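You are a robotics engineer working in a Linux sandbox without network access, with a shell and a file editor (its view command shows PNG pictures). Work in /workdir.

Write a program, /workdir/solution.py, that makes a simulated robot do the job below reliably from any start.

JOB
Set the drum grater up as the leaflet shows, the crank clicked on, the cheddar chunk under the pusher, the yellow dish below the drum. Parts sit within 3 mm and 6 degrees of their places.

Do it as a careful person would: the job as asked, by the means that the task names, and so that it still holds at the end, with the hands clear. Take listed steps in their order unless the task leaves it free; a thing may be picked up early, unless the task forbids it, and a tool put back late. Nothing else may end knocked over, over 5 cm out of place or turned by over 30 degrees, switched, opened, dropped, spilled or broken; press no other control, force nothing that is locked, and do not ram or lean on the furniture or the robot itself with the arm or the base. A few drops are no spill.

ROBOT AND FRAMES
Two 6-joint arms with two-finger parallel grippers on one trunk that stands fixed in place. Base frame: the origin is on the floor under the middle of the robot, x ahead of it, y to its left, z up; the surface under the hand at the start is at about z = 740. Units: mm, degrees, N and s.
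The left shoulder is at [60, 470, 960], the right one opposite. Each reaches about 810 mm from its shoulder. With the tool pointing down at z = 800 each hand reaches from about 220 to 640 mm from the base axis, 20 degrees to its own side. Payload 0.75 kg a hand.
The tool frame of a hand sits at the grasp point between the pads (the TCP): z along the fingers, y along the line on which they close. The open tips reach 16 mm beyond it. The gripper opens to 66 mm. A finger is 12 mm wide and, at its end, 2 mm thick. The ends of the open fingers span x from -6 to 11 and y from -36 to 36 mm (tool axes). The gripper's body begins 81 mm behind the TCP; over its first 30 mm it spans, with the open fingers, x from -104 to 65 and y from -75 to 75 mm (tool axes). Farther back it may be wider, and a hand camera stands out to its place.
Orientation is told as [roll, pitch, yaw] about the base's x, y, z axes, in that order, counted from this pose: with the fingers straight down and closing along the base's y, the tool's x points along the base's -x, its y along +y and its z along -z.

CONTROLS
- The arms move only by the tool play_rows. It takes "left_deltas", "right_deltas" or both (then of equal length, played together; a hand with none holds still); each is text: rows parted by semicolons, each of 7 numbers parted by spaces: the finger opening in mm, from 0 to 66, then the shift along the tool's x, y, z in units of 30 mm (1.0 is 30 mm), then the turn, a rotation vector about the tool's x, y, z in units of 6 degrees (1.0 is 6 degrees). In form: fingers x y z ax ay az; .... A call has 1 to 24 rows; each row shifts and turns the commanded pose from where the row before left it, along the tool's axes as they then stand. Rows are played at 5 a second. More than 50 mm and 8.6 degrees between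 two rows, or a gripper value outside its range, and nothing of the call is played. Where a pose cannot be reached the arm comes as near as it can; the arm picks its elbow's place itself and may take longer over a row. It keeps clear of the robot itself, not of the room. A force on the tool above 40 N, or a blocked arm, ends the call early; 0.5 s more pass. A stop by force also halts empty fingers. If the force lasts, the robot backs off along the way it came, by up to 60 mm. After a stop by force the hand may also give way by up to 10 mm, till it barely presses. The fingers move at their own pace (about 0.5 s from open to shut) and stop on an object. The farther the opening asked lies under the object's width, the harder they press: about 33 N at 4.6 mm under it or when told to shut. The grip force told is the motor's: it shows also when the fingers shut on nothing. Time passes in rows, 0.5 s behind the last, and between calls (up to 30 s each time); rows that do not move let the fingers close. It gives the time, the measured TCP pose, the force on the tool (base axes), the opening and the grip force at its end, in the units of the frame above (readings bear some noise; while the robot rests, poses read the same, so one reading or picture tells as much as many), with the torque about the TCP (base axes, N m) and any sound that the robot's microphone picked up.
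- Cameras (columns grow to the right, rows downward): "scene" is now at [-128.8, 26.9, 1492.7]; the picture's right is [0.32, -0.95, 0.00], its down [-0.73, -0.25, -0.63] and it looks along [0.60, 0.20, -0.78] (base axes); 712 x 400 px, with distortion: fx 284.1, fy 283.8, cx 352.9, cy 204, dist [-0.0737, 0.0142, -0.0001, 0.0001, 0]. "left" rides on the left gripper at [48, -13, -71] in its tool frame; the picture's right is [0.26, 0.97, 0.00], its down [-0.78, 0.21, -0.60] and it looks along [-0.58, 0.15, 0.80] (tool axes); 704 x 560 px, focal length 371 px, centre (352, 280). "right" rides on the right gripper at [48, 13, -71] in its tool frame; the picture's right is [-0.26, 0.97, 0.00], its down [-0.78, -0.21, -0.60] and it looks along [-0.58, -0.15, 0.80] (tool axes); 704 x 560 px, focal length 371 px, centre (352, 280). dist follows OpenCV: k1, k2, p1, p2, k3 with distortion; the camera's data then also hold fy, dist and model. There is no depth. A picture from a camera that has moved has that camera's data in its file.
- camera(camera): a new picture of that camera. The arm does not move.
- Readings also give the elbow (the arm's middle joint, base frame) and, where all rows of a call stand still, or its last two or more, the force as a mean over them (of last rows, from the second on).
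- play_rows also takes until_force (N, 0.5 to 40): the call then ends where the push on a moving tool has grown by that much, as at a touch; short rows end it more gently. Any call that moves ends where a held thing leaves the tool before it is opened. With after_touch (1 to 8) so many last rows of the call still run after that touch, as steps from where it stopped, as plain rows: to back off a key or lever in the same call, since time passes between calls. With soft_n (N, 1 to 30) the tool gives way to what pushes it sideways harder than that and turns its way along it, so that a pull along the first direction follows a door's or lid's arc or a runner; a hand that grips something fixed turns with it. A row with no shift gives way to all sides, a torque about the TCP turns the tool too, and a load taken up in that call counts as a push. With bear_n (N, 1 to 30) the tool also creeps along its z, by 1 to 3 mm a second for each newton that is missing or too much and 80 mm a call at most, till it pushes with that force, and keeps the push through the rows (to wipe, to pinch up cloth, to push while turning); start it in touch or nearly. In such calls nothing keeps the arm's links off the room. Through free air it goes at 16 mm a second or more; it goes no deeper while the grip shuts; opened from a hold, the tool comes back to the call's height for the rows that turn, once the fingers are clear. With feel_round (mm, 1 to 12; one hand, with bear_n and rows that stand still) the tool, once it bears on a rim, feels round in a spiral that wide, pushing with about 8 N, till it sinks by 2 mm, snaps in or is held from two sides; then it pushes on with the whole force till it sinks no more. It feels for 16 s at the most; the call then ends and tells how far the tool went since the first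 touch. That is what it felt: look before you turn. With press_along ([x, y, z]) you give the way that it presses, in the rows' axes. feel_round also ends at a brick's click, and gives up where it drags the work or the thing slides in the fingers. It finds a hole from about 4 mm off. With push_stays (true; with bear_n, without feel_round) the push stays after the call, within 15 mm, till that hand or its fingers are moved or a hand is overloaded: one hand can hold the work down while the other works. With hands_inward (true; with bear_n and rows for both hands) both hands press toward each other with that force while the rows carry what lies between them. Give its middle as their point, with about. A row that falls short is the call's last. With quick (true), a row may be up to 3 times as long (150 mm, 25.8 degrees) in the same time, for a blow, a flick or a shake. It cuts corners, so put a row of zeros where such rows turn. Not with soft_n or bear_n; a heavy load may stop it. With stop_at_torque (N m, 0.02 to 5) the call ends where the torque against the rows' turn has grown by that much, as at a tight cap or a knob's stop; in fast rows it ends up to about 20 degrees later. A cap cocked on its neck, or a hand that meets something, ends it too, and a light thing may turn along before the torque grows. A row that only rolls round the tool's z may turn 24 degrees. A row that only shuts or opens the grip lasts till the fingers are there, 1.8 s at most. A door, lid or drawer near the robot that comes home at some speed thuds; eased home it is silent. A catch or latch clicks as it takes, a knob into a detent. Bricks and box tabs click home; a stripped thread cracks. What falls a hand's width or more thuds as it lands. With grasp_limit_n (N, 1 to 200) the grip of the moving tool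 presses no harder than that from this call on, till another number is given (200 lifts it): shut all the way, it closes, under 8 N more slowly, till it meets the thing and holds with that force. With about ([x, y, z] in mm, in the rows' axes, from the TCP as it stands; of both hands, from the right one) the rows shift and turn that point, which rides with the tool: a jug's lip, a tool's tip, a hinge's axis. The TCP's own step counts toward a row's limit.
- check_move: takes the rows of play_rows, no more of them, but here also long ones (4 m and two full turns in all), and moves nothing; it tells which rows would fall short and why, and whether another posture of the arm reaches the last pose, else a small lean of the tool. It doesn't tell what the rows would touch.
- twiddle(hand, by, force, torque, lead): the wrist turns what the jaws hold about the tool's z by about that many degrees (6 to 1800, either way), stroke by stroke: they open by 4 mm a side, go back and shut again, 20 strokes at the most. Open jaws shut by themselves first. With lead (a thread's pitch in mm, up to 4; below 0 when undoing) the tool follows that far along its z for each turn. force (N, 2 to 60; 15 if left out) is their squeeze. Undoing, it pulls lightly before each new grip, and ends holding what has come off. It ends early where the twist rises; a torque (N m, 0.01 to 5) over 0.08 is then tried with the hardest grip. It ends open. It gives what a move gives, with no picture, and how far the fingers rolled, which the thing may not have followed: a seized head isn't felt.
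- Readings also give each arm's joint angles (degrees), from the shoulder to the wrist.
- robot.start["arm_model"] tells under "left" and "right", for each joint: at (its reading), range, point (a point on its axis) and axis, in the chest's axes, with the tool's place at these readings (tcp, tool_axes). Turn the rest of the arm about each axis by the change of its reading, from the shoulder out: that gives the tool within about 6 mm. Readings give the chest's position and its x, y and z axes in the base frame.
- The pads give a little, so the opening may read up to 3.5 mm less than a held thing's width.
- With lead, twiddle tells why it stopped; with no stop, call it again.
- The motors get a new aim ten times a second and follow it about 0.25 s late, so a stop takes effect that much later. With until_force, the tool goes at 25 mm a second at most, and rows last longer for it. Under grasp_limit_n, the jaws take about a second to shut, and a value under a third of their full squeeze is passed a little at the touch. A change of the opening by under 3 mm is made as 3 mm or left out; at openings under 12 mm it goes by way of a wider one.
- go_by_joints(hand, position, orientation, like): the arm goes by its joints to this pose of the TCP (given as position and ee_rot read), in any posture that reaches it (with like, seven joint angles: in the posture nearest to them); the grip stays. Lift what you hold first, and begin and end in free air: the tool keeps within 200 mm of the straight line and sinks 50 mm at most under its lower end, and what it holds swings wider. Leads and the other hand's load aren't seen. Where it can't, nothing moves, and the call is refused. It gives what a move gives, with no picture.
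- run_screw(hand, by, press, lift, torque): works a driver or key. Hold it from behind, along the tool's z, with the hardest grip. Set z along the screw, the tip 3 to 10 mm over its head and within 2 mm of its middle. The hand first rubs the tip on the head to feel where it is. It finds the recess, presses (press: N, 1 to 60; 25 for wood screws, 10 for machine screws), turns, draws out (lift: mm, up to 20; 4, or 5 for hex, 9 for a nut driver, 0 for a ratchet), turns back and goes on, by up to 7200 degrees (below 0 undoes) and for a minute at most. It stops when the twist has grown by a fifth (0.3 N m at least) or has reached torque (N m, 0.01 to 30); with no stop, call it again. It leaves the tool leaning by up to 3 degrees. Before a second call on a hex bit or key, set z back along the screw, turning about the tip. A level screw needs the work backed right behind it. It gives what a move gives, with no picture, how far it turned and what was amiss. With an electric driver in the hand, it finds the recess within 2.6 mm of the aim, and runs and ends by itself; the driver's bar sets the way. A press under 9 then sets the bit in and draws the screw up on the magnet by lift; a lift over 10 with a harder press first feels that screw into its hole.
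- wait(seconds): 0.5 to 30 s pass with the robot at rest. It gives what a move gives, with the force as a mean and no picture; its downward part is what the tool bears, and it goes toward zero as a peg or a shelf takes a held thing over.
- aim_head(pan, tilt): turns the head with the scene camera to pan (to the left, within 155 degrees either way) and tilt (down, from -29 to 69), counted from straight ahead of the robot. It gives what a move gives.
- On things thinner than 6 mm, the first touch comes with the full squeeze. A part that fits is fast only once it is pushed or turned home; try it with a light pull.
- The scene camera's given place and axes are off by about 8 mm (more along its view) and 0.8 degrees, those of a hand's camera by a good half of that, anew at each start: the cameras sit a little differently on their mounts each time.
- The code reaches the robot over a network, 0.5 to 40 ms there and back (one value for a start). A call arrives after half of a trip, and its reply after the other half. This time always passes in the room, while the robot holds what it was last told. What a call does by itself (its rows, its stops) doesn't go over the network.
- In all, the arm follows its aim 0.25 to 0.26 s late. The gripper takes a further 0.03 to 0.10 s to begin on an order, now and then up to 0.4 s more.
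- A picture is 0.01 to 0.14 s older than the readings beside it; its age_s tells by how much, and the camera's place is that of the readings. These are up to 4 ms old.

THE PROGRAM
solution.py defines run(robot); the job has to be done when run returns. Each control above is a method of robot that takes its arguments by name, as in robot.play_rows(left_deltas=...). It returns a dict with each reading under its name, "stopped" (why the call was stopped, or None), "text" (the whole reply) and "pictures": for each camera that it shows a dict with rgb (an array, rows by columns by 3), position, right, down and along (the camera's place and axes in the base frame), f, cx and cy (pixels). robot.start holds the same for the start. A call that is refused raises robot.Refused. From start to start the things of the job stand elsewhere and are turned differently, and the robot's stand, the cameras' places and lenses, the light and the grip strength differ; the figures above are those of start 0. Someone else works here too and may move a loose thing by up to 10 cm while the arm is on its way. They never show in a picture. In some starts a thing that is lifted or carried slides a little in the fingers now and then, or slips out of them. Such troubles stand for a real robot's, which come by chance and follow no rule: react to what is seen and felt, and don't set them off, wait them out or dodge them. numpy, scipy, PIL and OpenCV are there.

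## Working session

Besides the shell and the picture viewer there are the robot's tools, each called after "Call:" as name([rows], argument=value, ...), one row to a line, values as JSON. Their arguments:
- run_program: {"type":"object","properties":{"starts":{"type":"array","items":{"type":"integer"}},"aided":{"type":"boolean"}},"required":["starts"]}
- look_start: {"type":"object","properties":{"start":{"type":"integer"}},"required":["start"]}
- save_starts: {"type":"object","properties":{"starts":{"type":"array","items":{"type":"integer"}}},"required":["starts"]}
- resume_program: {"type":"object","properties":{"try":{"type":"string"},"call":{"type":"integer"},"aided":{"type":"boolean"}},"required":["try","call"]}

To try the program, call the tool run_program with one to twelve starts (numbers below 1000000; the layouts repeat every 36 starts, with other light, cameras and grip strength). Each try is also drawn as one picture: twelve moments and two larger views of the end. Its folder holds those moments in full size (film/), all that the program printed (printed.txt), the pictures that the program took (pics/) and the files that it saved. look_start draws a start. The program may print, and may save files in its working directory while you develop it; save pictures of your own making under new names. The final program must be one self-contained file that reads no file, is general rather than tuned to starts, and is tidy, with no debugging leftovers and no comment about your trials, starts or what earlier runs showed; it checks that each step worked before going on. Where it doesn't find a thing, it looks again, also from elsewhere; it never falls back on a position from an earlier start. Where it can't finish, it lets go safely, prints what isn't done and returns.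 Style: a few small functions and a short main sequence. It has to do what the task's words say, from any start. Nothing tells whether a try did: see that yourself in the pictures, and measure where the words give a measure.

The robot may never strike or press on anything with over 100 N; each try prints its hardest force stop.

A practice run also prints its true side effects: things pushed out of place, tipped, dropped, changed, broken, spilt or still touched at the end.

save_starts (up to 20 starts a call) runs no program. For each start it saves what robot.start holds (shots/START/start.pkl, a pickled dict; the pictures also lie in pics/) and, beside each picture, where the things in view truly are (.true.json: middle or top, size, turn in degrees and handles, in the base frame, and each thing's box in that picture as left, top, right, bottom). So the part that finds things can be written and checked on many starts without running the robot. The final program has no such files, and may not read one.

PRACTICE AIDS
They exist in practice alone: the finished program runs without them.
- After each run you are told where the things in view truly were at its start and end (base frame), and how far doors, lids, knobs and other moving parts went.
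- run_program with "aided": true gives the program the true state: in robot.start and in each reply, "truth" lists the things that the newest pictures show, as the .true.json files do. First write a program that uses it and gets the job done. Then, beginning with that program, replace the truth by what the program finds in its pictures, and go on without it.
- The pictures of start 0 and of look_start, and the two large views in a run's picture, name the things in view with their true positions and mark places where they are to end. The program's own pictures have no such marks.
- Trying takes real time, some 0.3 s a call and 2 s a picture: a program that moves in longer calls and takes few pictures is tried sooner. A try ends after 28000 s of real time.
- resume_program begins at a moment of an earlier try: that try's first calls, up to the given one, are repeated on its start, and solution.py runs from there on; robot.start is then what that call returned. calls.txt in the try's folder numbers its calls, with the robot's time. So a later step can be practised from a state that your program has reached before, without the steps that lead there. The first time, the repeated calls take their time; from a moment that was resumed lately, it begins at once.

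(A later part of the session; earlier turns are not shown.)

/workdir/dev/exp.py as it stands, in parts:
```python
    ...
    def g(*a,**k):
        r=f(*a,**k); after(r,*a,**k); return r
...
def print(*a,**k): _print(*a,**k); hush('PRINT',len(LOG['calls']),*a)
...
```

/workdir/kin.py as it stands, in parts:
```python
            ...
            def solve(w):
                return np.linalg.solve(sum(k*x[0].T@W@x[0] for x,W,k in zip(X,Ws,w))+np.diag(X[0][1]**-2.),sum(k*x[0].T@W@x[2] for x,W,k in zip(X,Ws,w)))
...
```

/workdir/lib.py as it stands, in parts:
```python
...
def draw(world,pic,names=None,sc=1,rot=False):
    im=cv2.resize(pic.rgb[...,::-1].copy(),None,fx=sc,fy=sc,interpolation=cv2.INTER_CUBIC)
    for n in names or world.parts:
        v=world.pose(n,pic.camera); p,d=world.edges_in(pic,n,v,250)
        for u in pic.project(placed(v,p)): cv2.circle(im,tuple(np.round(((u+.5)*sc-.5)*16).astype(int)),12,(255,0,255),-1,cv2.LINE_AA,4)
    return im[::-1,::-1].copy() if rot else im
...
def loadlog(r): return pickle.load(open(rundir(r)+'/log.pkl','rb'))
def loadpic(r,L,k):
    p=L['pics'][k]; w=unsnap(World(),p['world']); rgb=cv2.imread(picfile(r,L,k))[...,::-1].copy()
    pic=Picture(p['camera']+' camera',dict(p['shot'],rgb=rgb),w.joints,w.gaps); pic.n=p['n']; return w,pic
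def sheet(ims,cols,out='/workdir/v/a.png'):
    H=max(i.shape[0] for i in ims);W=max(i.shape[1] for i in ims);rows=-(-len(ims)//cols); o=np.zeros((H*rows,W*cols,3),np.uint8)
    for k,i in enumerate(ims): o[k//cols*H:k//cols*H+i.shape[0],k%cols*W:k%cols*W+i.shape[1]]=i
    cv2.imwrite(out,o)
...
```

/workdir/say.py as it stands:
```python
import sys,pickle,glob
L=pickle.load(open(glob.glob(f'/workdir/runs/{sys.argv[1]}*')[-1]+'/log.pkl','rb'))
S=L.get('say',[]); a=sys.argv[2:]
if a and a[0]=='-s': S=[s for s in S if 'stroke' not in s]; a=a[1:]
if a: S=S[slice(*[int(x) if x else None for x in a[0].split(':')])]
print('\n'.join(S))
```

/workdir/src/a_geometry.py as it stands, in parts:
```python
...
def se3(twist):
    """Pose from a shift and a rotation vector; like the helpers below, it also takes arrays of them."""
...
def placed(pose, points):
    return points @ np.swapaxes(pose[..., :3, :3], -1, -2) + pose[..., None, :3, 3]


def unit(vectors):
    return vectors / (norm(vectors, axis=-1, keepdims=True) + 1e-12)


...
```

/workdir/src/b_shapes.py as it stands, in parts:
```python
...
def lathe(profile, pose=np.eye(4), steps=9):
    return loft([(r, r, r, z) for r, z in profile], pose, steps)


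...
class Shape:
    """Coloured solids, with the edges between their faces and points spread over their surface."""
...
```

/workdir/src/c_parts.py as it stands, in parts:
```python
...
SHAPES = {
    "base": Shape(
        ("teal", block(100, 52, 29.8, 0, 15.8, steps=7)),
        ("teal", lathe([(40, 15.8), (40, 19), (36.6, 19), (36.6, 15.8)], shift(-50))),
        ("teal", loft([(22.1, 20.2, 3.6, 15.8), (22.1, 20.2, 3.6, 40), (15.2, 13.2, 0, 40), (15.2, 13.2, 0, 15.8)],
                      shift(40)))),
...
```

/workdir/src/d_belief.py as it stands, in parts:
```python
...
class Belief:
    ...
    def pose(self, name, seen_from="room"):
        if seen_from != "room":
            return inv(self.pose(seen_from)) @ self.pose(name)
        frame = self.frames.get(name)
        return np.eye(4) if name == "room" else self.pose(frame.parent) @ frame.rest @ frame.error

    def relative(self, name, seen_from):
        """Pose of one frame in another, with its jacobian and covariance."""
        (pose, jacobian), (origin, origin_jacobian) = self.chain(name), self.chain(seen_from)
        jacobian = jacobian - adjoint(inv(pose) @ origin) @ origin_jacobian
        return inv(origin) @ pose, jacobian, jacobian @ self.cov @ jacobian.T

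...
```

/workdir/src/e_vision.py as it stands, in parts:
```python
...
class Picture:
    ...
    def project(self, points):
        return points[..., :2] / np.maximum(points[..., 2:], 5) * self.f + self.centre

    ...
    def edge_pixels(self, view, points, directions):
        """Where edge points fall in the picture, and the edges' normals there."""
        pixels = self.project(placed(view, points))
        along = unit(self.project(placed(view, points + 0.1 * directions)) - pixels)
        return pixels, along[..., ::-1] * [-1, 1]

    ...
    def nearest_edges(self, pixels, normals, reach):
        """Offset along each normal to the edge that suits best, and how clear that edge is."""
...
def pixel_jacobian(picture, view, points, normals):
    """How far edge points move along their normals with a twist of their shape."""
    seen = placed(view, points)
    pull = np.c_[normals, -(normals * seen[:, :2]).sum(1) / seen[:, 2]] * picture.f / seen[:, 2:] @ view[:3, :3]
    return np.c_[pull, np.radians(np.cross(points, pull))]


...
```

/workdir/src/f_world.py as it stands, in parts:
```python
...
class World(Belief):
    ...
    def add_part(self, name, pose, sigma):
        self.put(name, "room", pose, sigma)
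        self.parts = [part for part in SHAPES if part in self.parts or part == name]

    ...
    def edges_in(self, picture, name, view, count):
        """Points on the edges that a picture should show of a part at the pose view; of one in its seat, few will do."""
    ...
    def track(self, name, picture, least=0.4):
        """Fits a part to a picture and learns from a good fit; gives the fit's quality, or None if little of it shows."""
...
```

```bash
cd /workdir; python3 say.py 026 | cut -c1-210 | head -90
```

```text
plan cheddar left 1 tilt 29 30 w 38 sk 0 at 0.0 0.9 40.6 to [504.  72. 894.]
PRINT 3 first: the cheddar is not where it was
parts {'base': ('roo', 504, 111, 740), 'housing': ('col', 505, 72, 811), 'dish': ('roo', 316, 323, 740), 'drum': ('hou', 503, 127, 866), 'crank': ('dru', 506, 31, 865), 'cheddar': ('roo', 386, -108, 740), 'push
[270 t=581] == survey
plan cheddar left 1 tilt 30 29 w 30 sk 0 at 0.9 -0.0 40.6 to [504.  71. 894.]
 [279] hold cheddar True 29.8 q0.79 0.9 -0.1 1.5 0.1 -0.6 -0.3
 [281] hold cheddar True 29.8 q0.92 0.7 -0.2 1.4 0.2 -0.0 -1.1
[281 t=604] == fetched cheddar
 [285] lined 0.1 0.8 28.0 0.2 -0.4 0.2 sd 0.3 0.3 0.2 0.4 0.3 0.4
  [290] stroke 16.1 F0: 1.0 1.3 12.7 0.1 -0.1 -0.2 | 10.6 -7.1 0.3
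  [291] stroke 7.7 F0: 2.2 3.9 4.3 0.5 -0.3 -0.2 | -7.1 4.5 -4.4
  [292] stroke -0.7 F0: 0.4 0.7 -0.1 -0.2 0.1 0.1 | 8.1 -5.4 0.5
 [293] hold cheddar True 29.8 q0.90 0.6 -0.1 1.4 0.0 0.2 -1.4
 [297] seated cheddar 0.3 -2.3 1.2 -0.6 -1.6 0.3
[297 t=626] == cheddar
plan chute left 1 tilt 30 30 w 48.9 sk 0 at 0.0 -0.6 51.0 to [503.  71. 900.]
 [310] hold chute True 47.8 q0.90 1.2 -0.1 2.1 -0.0 0.1 0.1
 [312] hold chute True 47.8 q0.80 1.2 -0.1 2.0 -0.1 0.1 0.1
[312 t=654] == fetched chute
 [317] lined 0.1 -0.2 49.3 -0.3 -0.0 0.0 sd 0.3 0.4 0.2 0.3 0.3 0.4
  [322] stroke 34.5 F0: -1.6 -1.4 37.8 -0.3 0.4 -0.2 | 5.3 -5.4 3.2
  [323] stroke 32.8 F2.5: -2.7 1.2 28.6 0.7 -0.1 -0.3 | 5.6 -7.3 -0.8
  [324] stroke 23.6 F0: -1.7 1.0 18.2 0.5 -0.3 -0.4 | -0.2 -0.5 -2.7
  [325] stroke 13.2 F0: -1.5 -0.0 12.4 0.2 -0.1 -0.3 | -0.3 1.9 -2.1
  [326] stroke 7.4 F0: -2.0 -2.2 11.8 -0.6 0.1 -0.5 | 0.4 -0.3 2.9
  [327] stroke 6.8 F2.5: -1.1 -1.3 11.7 -0.3 0.2 -0.2 | -2.4 3.8 0.4
  [328] stroke 6.7 F5: -0.1 0.4 0.9 0.7 -0.2 -0.1 | -3.4 4.9 -2.5
 [329] hold chute True 47.8 q0.86 1.2 -0.2 1.9 -0.0 1.0 0.2
 [333] seated chute 0.0 -0.4 0.6 0.0 0.0 -0.0
[333 t=695] == chute
plan pusher left 0 tilt 44 45 w 52.0 sk 0 at -0.0 -4.2 69.5 to [504.  71. 936.]
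 [345] hold pusher True 50.8 q0.94 0.1 -0.2 0.9 0.1 -0.1 -0.3
 [348] hold pusher True 50.8 q0.77 -0.5 -0.2 -0.2 0.1 -3.1 -0.3
[348 t=730] == fetched pusher
 [353] lined -0.5 -0.9 31.0 -1.2 -0.1 -0.4 sd 0.5 0.4 0.3 0.4 0.4 0.6
  [358] stroke 19.3 F0: 0.3 -0.5 21.6 -0.0 -0.1 -0.1 | 0.1 1.3 -0.2
  [359] stroke 16.6 F2.5: -0.0 -1.5 14.8 -0.6 0.3 -0.1 | -3.5 4.6 -3.4
  [360] stroke 9.8 F0: -0.7 0.7 10.1 -0.0 0.2 0.1 | 0.5 0.7 -1.6
  [361] stroke 5.1 F0: -0.9 0.2 6.9 -0.0 0.1 0.2 | -6.5 8.2 -4.1
  [362] stroke 1.9 F0: 0.3 -0.4 2.0 -0.1 -0.0 -0.2 | -2.1 1.1 -2.8
  [363] stroke -1.0 F0: 0.1 0.4 1.5 0.1 0.0 -0.1 | -2.6 4.0 -2.4
  [364] stroke -1.0 F2.5: -1.0 0.4 0.4 -0.1 0.1 0.0 | -0.7 1.7 -1.5
 [365] hold pusher True 50.8 q0.76 0.0 -0.2 0.6 0.5 -0.7 -0.0
 [369] seated pusher -0.4 -0.2 -0.5 -1.0 0.2 -0.5
[369 t=768] == pusher
plan dish left 13 tilt 32 32 w 2 sk 0 at -32.4 -25.7 37.4 to [502. 161. 756.]
 [380] hold dish True 4.4 q0.68 -0.4 0.2 -0.7 -1.2 0.0 -0.8
 [383] hold dish True 4.4 q0.66 -0.4 0.3 -0.4 -1.5 -0.1 -0.9
[383 t=797] == fetched dish
 [388] lined -2.3 0.0 14.3 0.4 0.2 0.2 sd 0.3 0.3 0.2 0.3 0.3 1.0
  [393] stroke 4.0 F0: 0.0 -0.2 2.3 -0.3 -0.1 0.2 | 1.9 -0.7 -1.9
  [394] stroke -1.0 F0: -0.8 0.6 1.5 0.0 0.1 0.1 | -8.1 2.8 1.9
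  [395] stroke -1.0 F2.5: -1.5 -0.1 1.7 0.1 -0.1 0.1 | -2.8 2.0 2.5
  [396] stroke -1.0 F5: -1.5 -0.6 1.4 -0.1 0.2 -0.1 | -7.7 2.8 1.8
 [397] hold dish True 4.2 q0.61 0.8 0.1 -1.9 -2.4 0.8 -1.4
 [398] DRAWN OUT dish
  [405] stroke 0.8 F0: 1.0 -0.1 3.3 -0.0 -0.2 0.0 | -8.3 2.4 1.7
  [406] stroke -1.0 F2.5: -1.8 -0.3 3.2 -0.1 0.1 -0.0 | 4.5 -1.6 2.5
  [407] stroke -1.0 F5: -1.7 -2.5 2.7 -0.2 0.2 -0.1 | -3.3 1.1 3.2
 [408] hold dish True 4.2 q0.66 1.6 0.1 -2.4 -2.9 0.8 -1.7
 [409] DRAWN OUT dish
 [413] lined 0.6 -2.5 12.7 -0.1 -0.4 -0.0 sd 0.3 0.3 0.2 0.3 0.3 0.9
  [416] stroke 0.8 F0: -1.1 0.5 3.8 0.2 0.1 -0.0 | 1.8 -0.4 -0.3
  [417] stroke -1.0 F2.5: -1.8 -0.8 3.5 -0.2 0.4 -0.1 | -4.0 2.2 1.2
  [418] stroke -1.0 F5: -2.3 -1.1 3.4 -0.2 0.5 -0.1 | 1.7 -0.1 1.1
 [419] hold dish True 4.1 q0.59 2.2 0.1 -2.9 -3.5 1.0 -2.2
 [420] DRAWN OUT dish
  [426] stroke 1.0 F0: -1.3 1.0 4.5 0.2 0.2 0.2 | -4.0 2.1 1.0
  [427] stroke -0.5 F2.5: -2.5 0.0 4.2 0.1 0.9 0.2 | -0.9 1.5 4.1
  [428] stroke -0.8 F5: -2.5 -0.5 4.2 0.2 0.7 0.1 | -4.3 1.8 2.6
 [429] hold dish True 4.0 q0.59 2.4 -0.0 -2.9 -4.1 1.2 -2.7
 [430] DRAWN OUT dish
 [434] lined -1.7 -0.1 13.6 0.5 0.3 0.3 sd 0.3 0.3 0.3 0.3 0.3 0.9
  [436] stroke 0.5 F0: -1.4 0.1 4.7 -0.0 0.3 0.1 | -6.1 2.5 0.6
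  [437] stroke -0.3 F2.5: -2.4 -0.6 4.5 0.1 0.3 -0.1 | -1.3 0.4 3.9
  [438] stroke -0.5 F5: -2.3 -0.9 4.3 -0.0 0.7 -0.2 | -1.4 1.5 3.3
 [439] hold dish True 3.8 q0.63 2.3 -0.1 -1.6 -4.6 0.7 -3.0
 [440] DRAWN OUT dish
  [444] stroke 1.2 F0: -0.5 1.0 4.5 0.3 -0.1 0.0 | -2.5 0.9 0.6
  [445] stroke -0.5 F2.5: -2.8 0.6 4.2 0.3 0.5 -0.0 | -0.9 -0.4 4.2
  [446] stroke -0.8 F5: -2.9 -0.2 4.2 0.1 0.6 -0.1 | 3.5 -2.3 4.1
 [447] hold dish True 3.8 q0.63 2.3 -0.3 -1.8 -4.8 1.0 -3.1
 [448] DRAWN OUT dish
 [452] lined 1.1 -0.6 11.6 0.6 -0.2 -0.1 sd 0.3 0.3 0.3 0.3 0.3 0.9
  [455] stroke 0.1 F0: -0.6 0.8 3.9 0.2 0.1 -0.3 | 0.9 -0.9 -0.3
  [456] stroke -1.0 F2.5: -1.3 -0.4 3.7 0.3 0.4 -0.2 | -1.8 0.4 1.2
  [457] stroke -1.0 F5: -2.2 -0.7 3.6 0.2 0.5 -0.1 | -4.7 3.0 2.1
 [458] hold dish True 3.8 q0.69 1.9 -0.3 -1.1 -5.1 1.4 -3.2
 [459] DRAWN OUT dish
  [466] stroke 0.2 F0: -1.8 0.6 3.2 0.2 0.2 0.2 | 3.8 -2.0 -0.3
```

View /workdir/runs/026_start47/film.png

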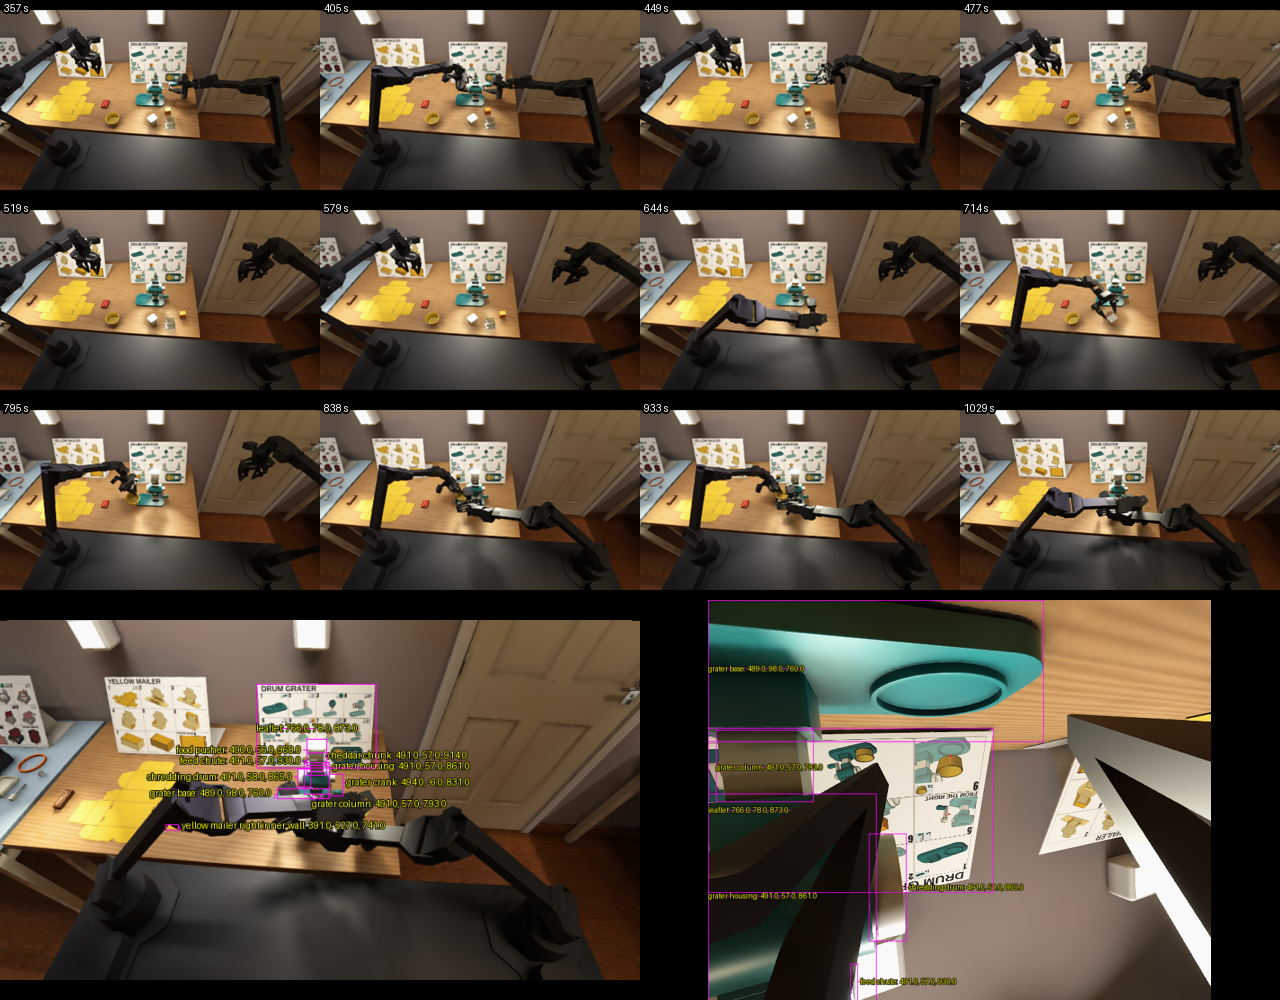

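```bash
cd /workdir && python3 show.py 026 l | awk '$1>=376 && $1<=414'; python3 show.py 026 387,388,397,399,400,412 dish 420 3
```

```text
380 left dis0.68
383 left dis0.66
387 right bas0.71 dis0.79 hou0.99 dru0.68 cra0.99 col0.97 chu0.85
388 left bas0.78 dis0.66 hou0.97 col0.95
397 left dis0.61
399 right bas0.78 dis0.66 hou1.00 dru1.00 cra0.99 col0.99 chu0.78
400 left bas0.81 dis0.61 col0.98
408 left dis0.66
412 right bas0.82 dis0.71 hou0.99 dru0.99 col1.00
413 left bas0.58 dis0.63 col0.94
```

View /workdir/v/a.png

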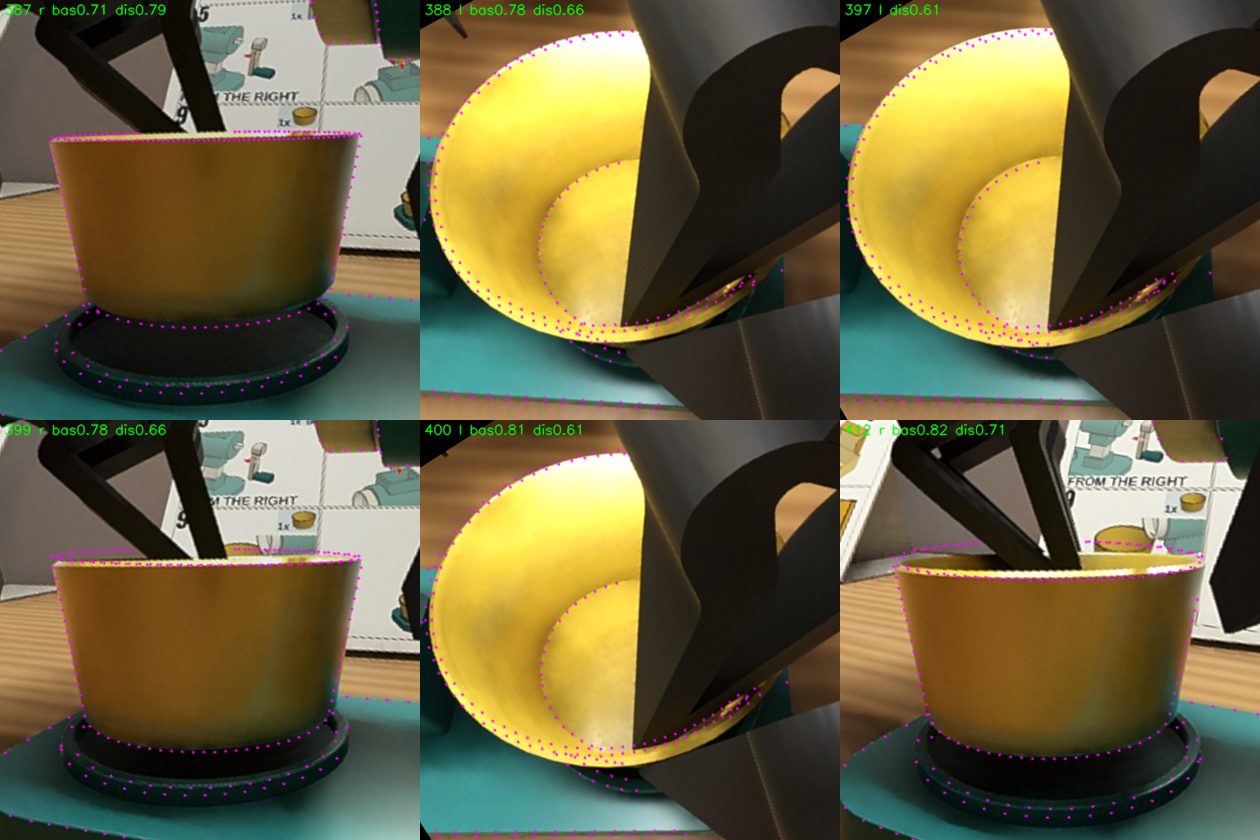

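```bash
cd /workdir && python3 show.py 026 l | awk '$1>=370 && $1<=379'; python3 show.py 026 373,375,387,434 dish 620 2 raw
```

```text
373 left dis0.77
375 left dis0.82
```

View /workdir/v/a.png

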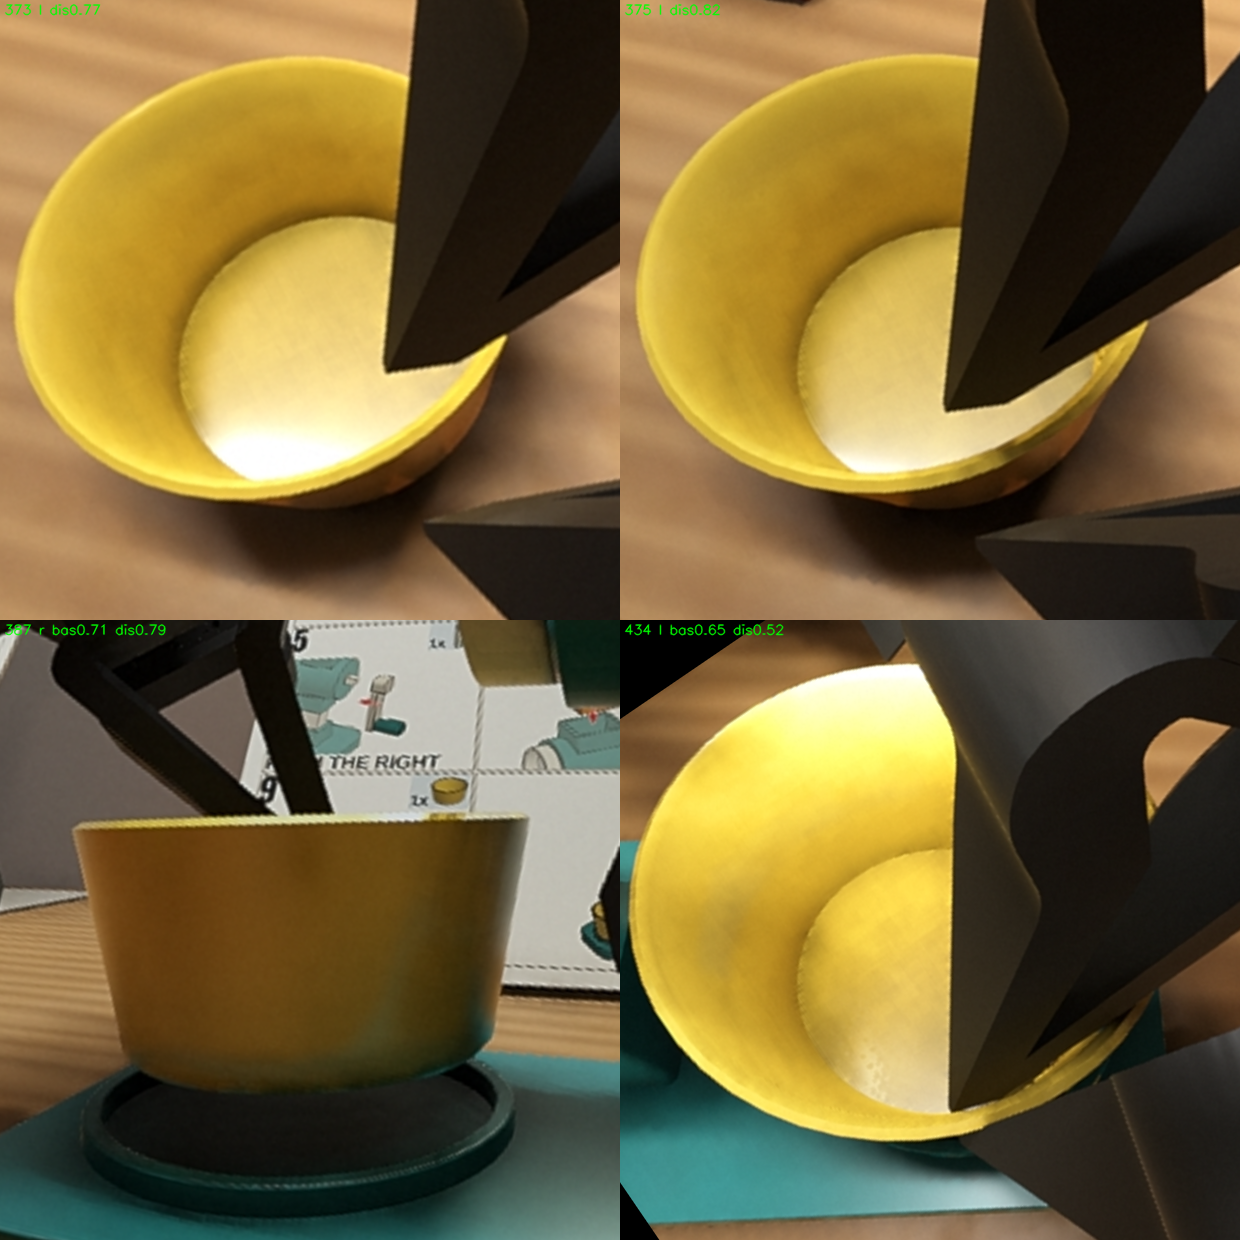

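```bash
cd /workdir && cat > t.py <<'E'
from lib import *
items=[]
for r in ('026','025','023'):
    L=loadlog(r)
    for k,p in enumerate(L['pics']):
        if r=='026' and p['n']>414 or r=='023' and p['n']>170: continue
        T=[t for t in L['tracks'] if t[0]==k and t[1]=='dish' and t[2]]
        if T and p['camera']!='scene' and norm(T[-1][3][:3,3])<330:
            w,pic=loadpic(r,L,k)
            if 'dish' not in w.parts: continue
            for t in L['tracks']:
                if t[0]==k and t[1]=='base' and t[2] and 'base' in w.parts: w.track('base',pic)
            v,J,cov=w.relative('dish',pic.camera); items.append([w,pic,v,cov+np.diag([.5,.5,.5,1,1,1])**2,np.zeros(6),r,p['n']])
print([(i[5],i[6]) for i in items])
P=np.array([(32.5,0),(35,2.5),(43.1,41.6),(41.4,42.8),(39.6,41.6),(32.3,4.7)]); P0=P.copy()
for it in range(8):
    SHAPES['dish']=Shape(('yellow',lathe([(0,0),*P,(0,P[-1,1])],steps=13)))
    n=12+6*len(items); H=np.zeros((n,n)); g=np.zeros(n); qs=[]
    for i,x in enumerate(items):
        w,pic,v,cov,tw=x[:5]; now=v@se3(tw); pts,d=w.edges_in(pic,'dish',now,500); px,nm=pic.edge_pixels(now,pts,d)
        sc=pic.f/norm(now[:3,3]); reach=2+sc*(1 if it<3 else .45); off,cl=pic.nearest_edges(px,nm,reach); Jp=pixel_jacobian(pic,now,pts,nm)
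        rz=np.c_[norm(pts[:,:2],axis=1),pts[:,2]]; wts=np.zeros((len(pts),6))
        A,B=P[:-1],P[1:]; t=np.clip(((rz[:,None]-A)*(B-A)).sum(2)/((B-A)**2).sum(1),0,1); k=norm(rz[:,None]-A-t[...,None]*(B-A),axis=2).argmin(1); tt=t[np.arange(len(k)),k]
        wts[np.arange(len(k)),k]=1-tt; wts[np.arange(len(k)),k+1]=tt
        J=np.zeros((len(pts),n)); J[:,0:12:2]=wts*(Jp[:,:2]*unit(pts[:,:2])).sum(1)[:,None]; J[:,1:12:2]=wts*Jp[:,2:3]; sl=slice(12+6*i,18+6*i); J[:,sl]=Jp
        W=cl/(1+(off/(.3*reach))**2)/np.hypot(.45,.15*sc)**2/8; H+=J.T*W@J; g+=J.T*W@off; H[sl,sl]+=inv(cov); g[sl]-=solve(cov,tw); qs.append(np.mean(np.sqrt(cl)*(np.abs(off)<1.8*np.hypot(.45,.22*sc))))
    pr=np.ones(12); pr[1]=400; H[:12,:12]+=np.diag(pr); g[:12]-=pr*(P-P0).ravel(); s=solve(H,g); P=P+s[:12].reshape(6,2)
    for i,x in enumerate(items): x[4]=x[4]+s[12+6*i:18+6*i]
print(P.round(1).tolist(),np.array(qs))
ims=[]
for w,pic,v,cov,tw,r,nn in items:
    if r=='026' and nn in (375,387,412):
        w.add_part('dish',w.pose(pic.camera)@v@se3(tw),[0]*6); c=pic.project(placed(v,np.array([[0,0,21.]])))[0]; sc=2 if nn!=375 else 1.3; im=draw(w,pic,['dish'],sc); ims.append(cv2.getRectSubPix(im,(480,480),tuple(c*sc)))
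sheet(ims,3)
E
python3 t.py
```

```text
[('026', 252), ('026', 373), ('026', 375), ('026', 380), ('026', 383), ('026', 387), ('026', 388), ('026', 397), ('026', 399), ('026', 400), ('026', 408), ('026', 412), ('026', 413), ('023', 58), ('023', 60), ('023', 84), ('023', 86), ('023', 102), ('023', 104), ('023', 152)]
[[32.7, 0.0], [34.8, 2.2], [43.2, 42.1], [41.9, 42.6], [40.8, 42.9], [32.6, 4.5]] [0.61 0.77 0.77 0.3  0.47 0.77 0.39 0.29 0.8  0.58 0.31 0.71 0.46 0.84 0.84 0.82 0.81 0.91 0.95 0.61]
```

View /workdir/v/a.png

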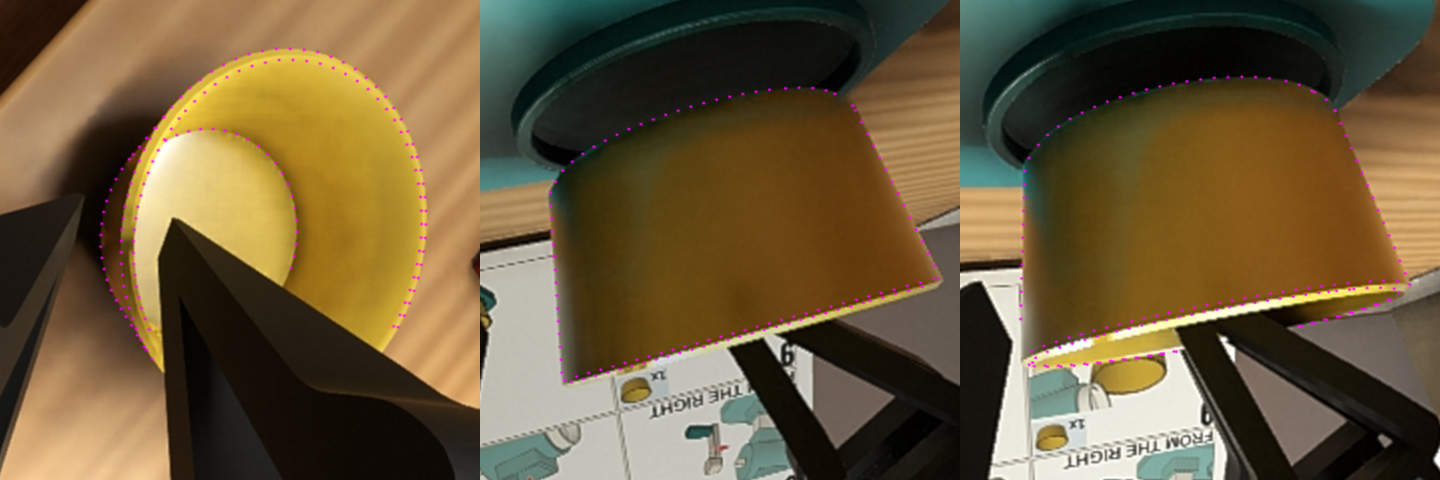

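```bash
cd /workdir && python3 say.py 026 | tail -n +91 | grep -v stroke | cut -c1-330 | head -16; python3 - <<'E'
from lib import *
L=loadlog('026')
for n,name,kw,r in L['calls']:
    if 469<=n<=480 and name=='play_rows': print(n,[k for k in kw],len(list(kw.values())[0].split(';')),r['left_position'],r['left_force'],r['right_position'])
E
```

```text
 [469] hold dish True 3.8 q0.71 1.6 -0.4 -0.7 -5.5 1.6 -3.4
 [470] DRAWN OUT dish
 [474] lined -3.7 -0.2 16.3 0.6 0.7 0.2 sd 0.3 0.3 0.3 0.3 0.3 0.9
PRINT 230 Looking again: the dish does not go in.
 [475] hold dish True 3.8 q0.71 1.5 -0.4 -0.4 -5.7 2.2 -3.2
plan dish left 340 tilt 29 28 w 2 sk 0 at -31.0 -25.9 36.8 to [308. -12. 740.]
[476] TEXT stopped in row 8 (left hand): the arm was blocked; the commanded pose is now the measured one stops so far: 1|stopped in row 8 (left hand): the arm was blocked; the commanded pose is now the measured one
PRINT 232 Looking again: stopped in row 8 (left hand): the arm was blocked; the commanded pose is now the measured one.
 [477] hold dish False 3.5 q0.62 1.5 -0.4 0.2 -5.8 8.0 -2.9
plan dish left 180 tilt 28 22 w 2 sk 0 at -31.2 -25.9 38.0 to [362.   0. 740.]
[481] TEXT None left hand out of reach, approached as far as the arm can: row 15 (row 15: the arm would meet the other arm; short by 15.0 mm and 4.0 degrees)|stops so far: 1
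PRINT 237 Looking again: a pose is out of reach.
 [482] hold dish True 3.4 q0.78 1.5 -0.3 0.4 -5.7 8.5 -2.9
plan dish left 180 tilt 34 22 w 2 sk 0 at -31.3 -25.9 38.3 to [362.   0. 740.]
[484] TEXT None left hand out of reach, approached as far as the arm can: row 1 (row 1: the arm would meet the other arm; short by 17.0 mm and 3.0 degrees)|stops so far: 1
PRINT 240 Looking again: a pose is out of reach.
470 ['left_deltas'] 8 [528.1, 183.8, 806.3] [2.4, -2.5, -0.8] [436.2, 115.0, 814.2]
471 ['left_deltas'] 4 [528.1, 183.9, 806.3] [1.6, -1.8, -0.9] [436.2, 115.0, 814.3]
472 ['right_deltas'] 8 [528.1, 184.0, 806.3] [2.7, -0.2, -0.9] [424.8, 110.2, 804.4]
476 ['left_deltas'] 16 [520.0, 175.9, 845.6] [-0.7, -0.1, -1.6] [425.1, 109.8, 805.4]
478 ['left_deltas'] 24 [467.3, 352.0, 1497.1] [-1.4, -1.6, -5.3] [425.2, 109.9, 805.4]
479 ['left_deltas'] 24 [556.3, 73.0, 1328.1] [-9.8, 11.1, -11.4] [425.3, 109.8, 805.4]
480 ['left_deltas'] 24 [411.4, -199.6, 1060.2] [1.2, -5.0, -0.4] [425.3, 109.8, 805.4]
```

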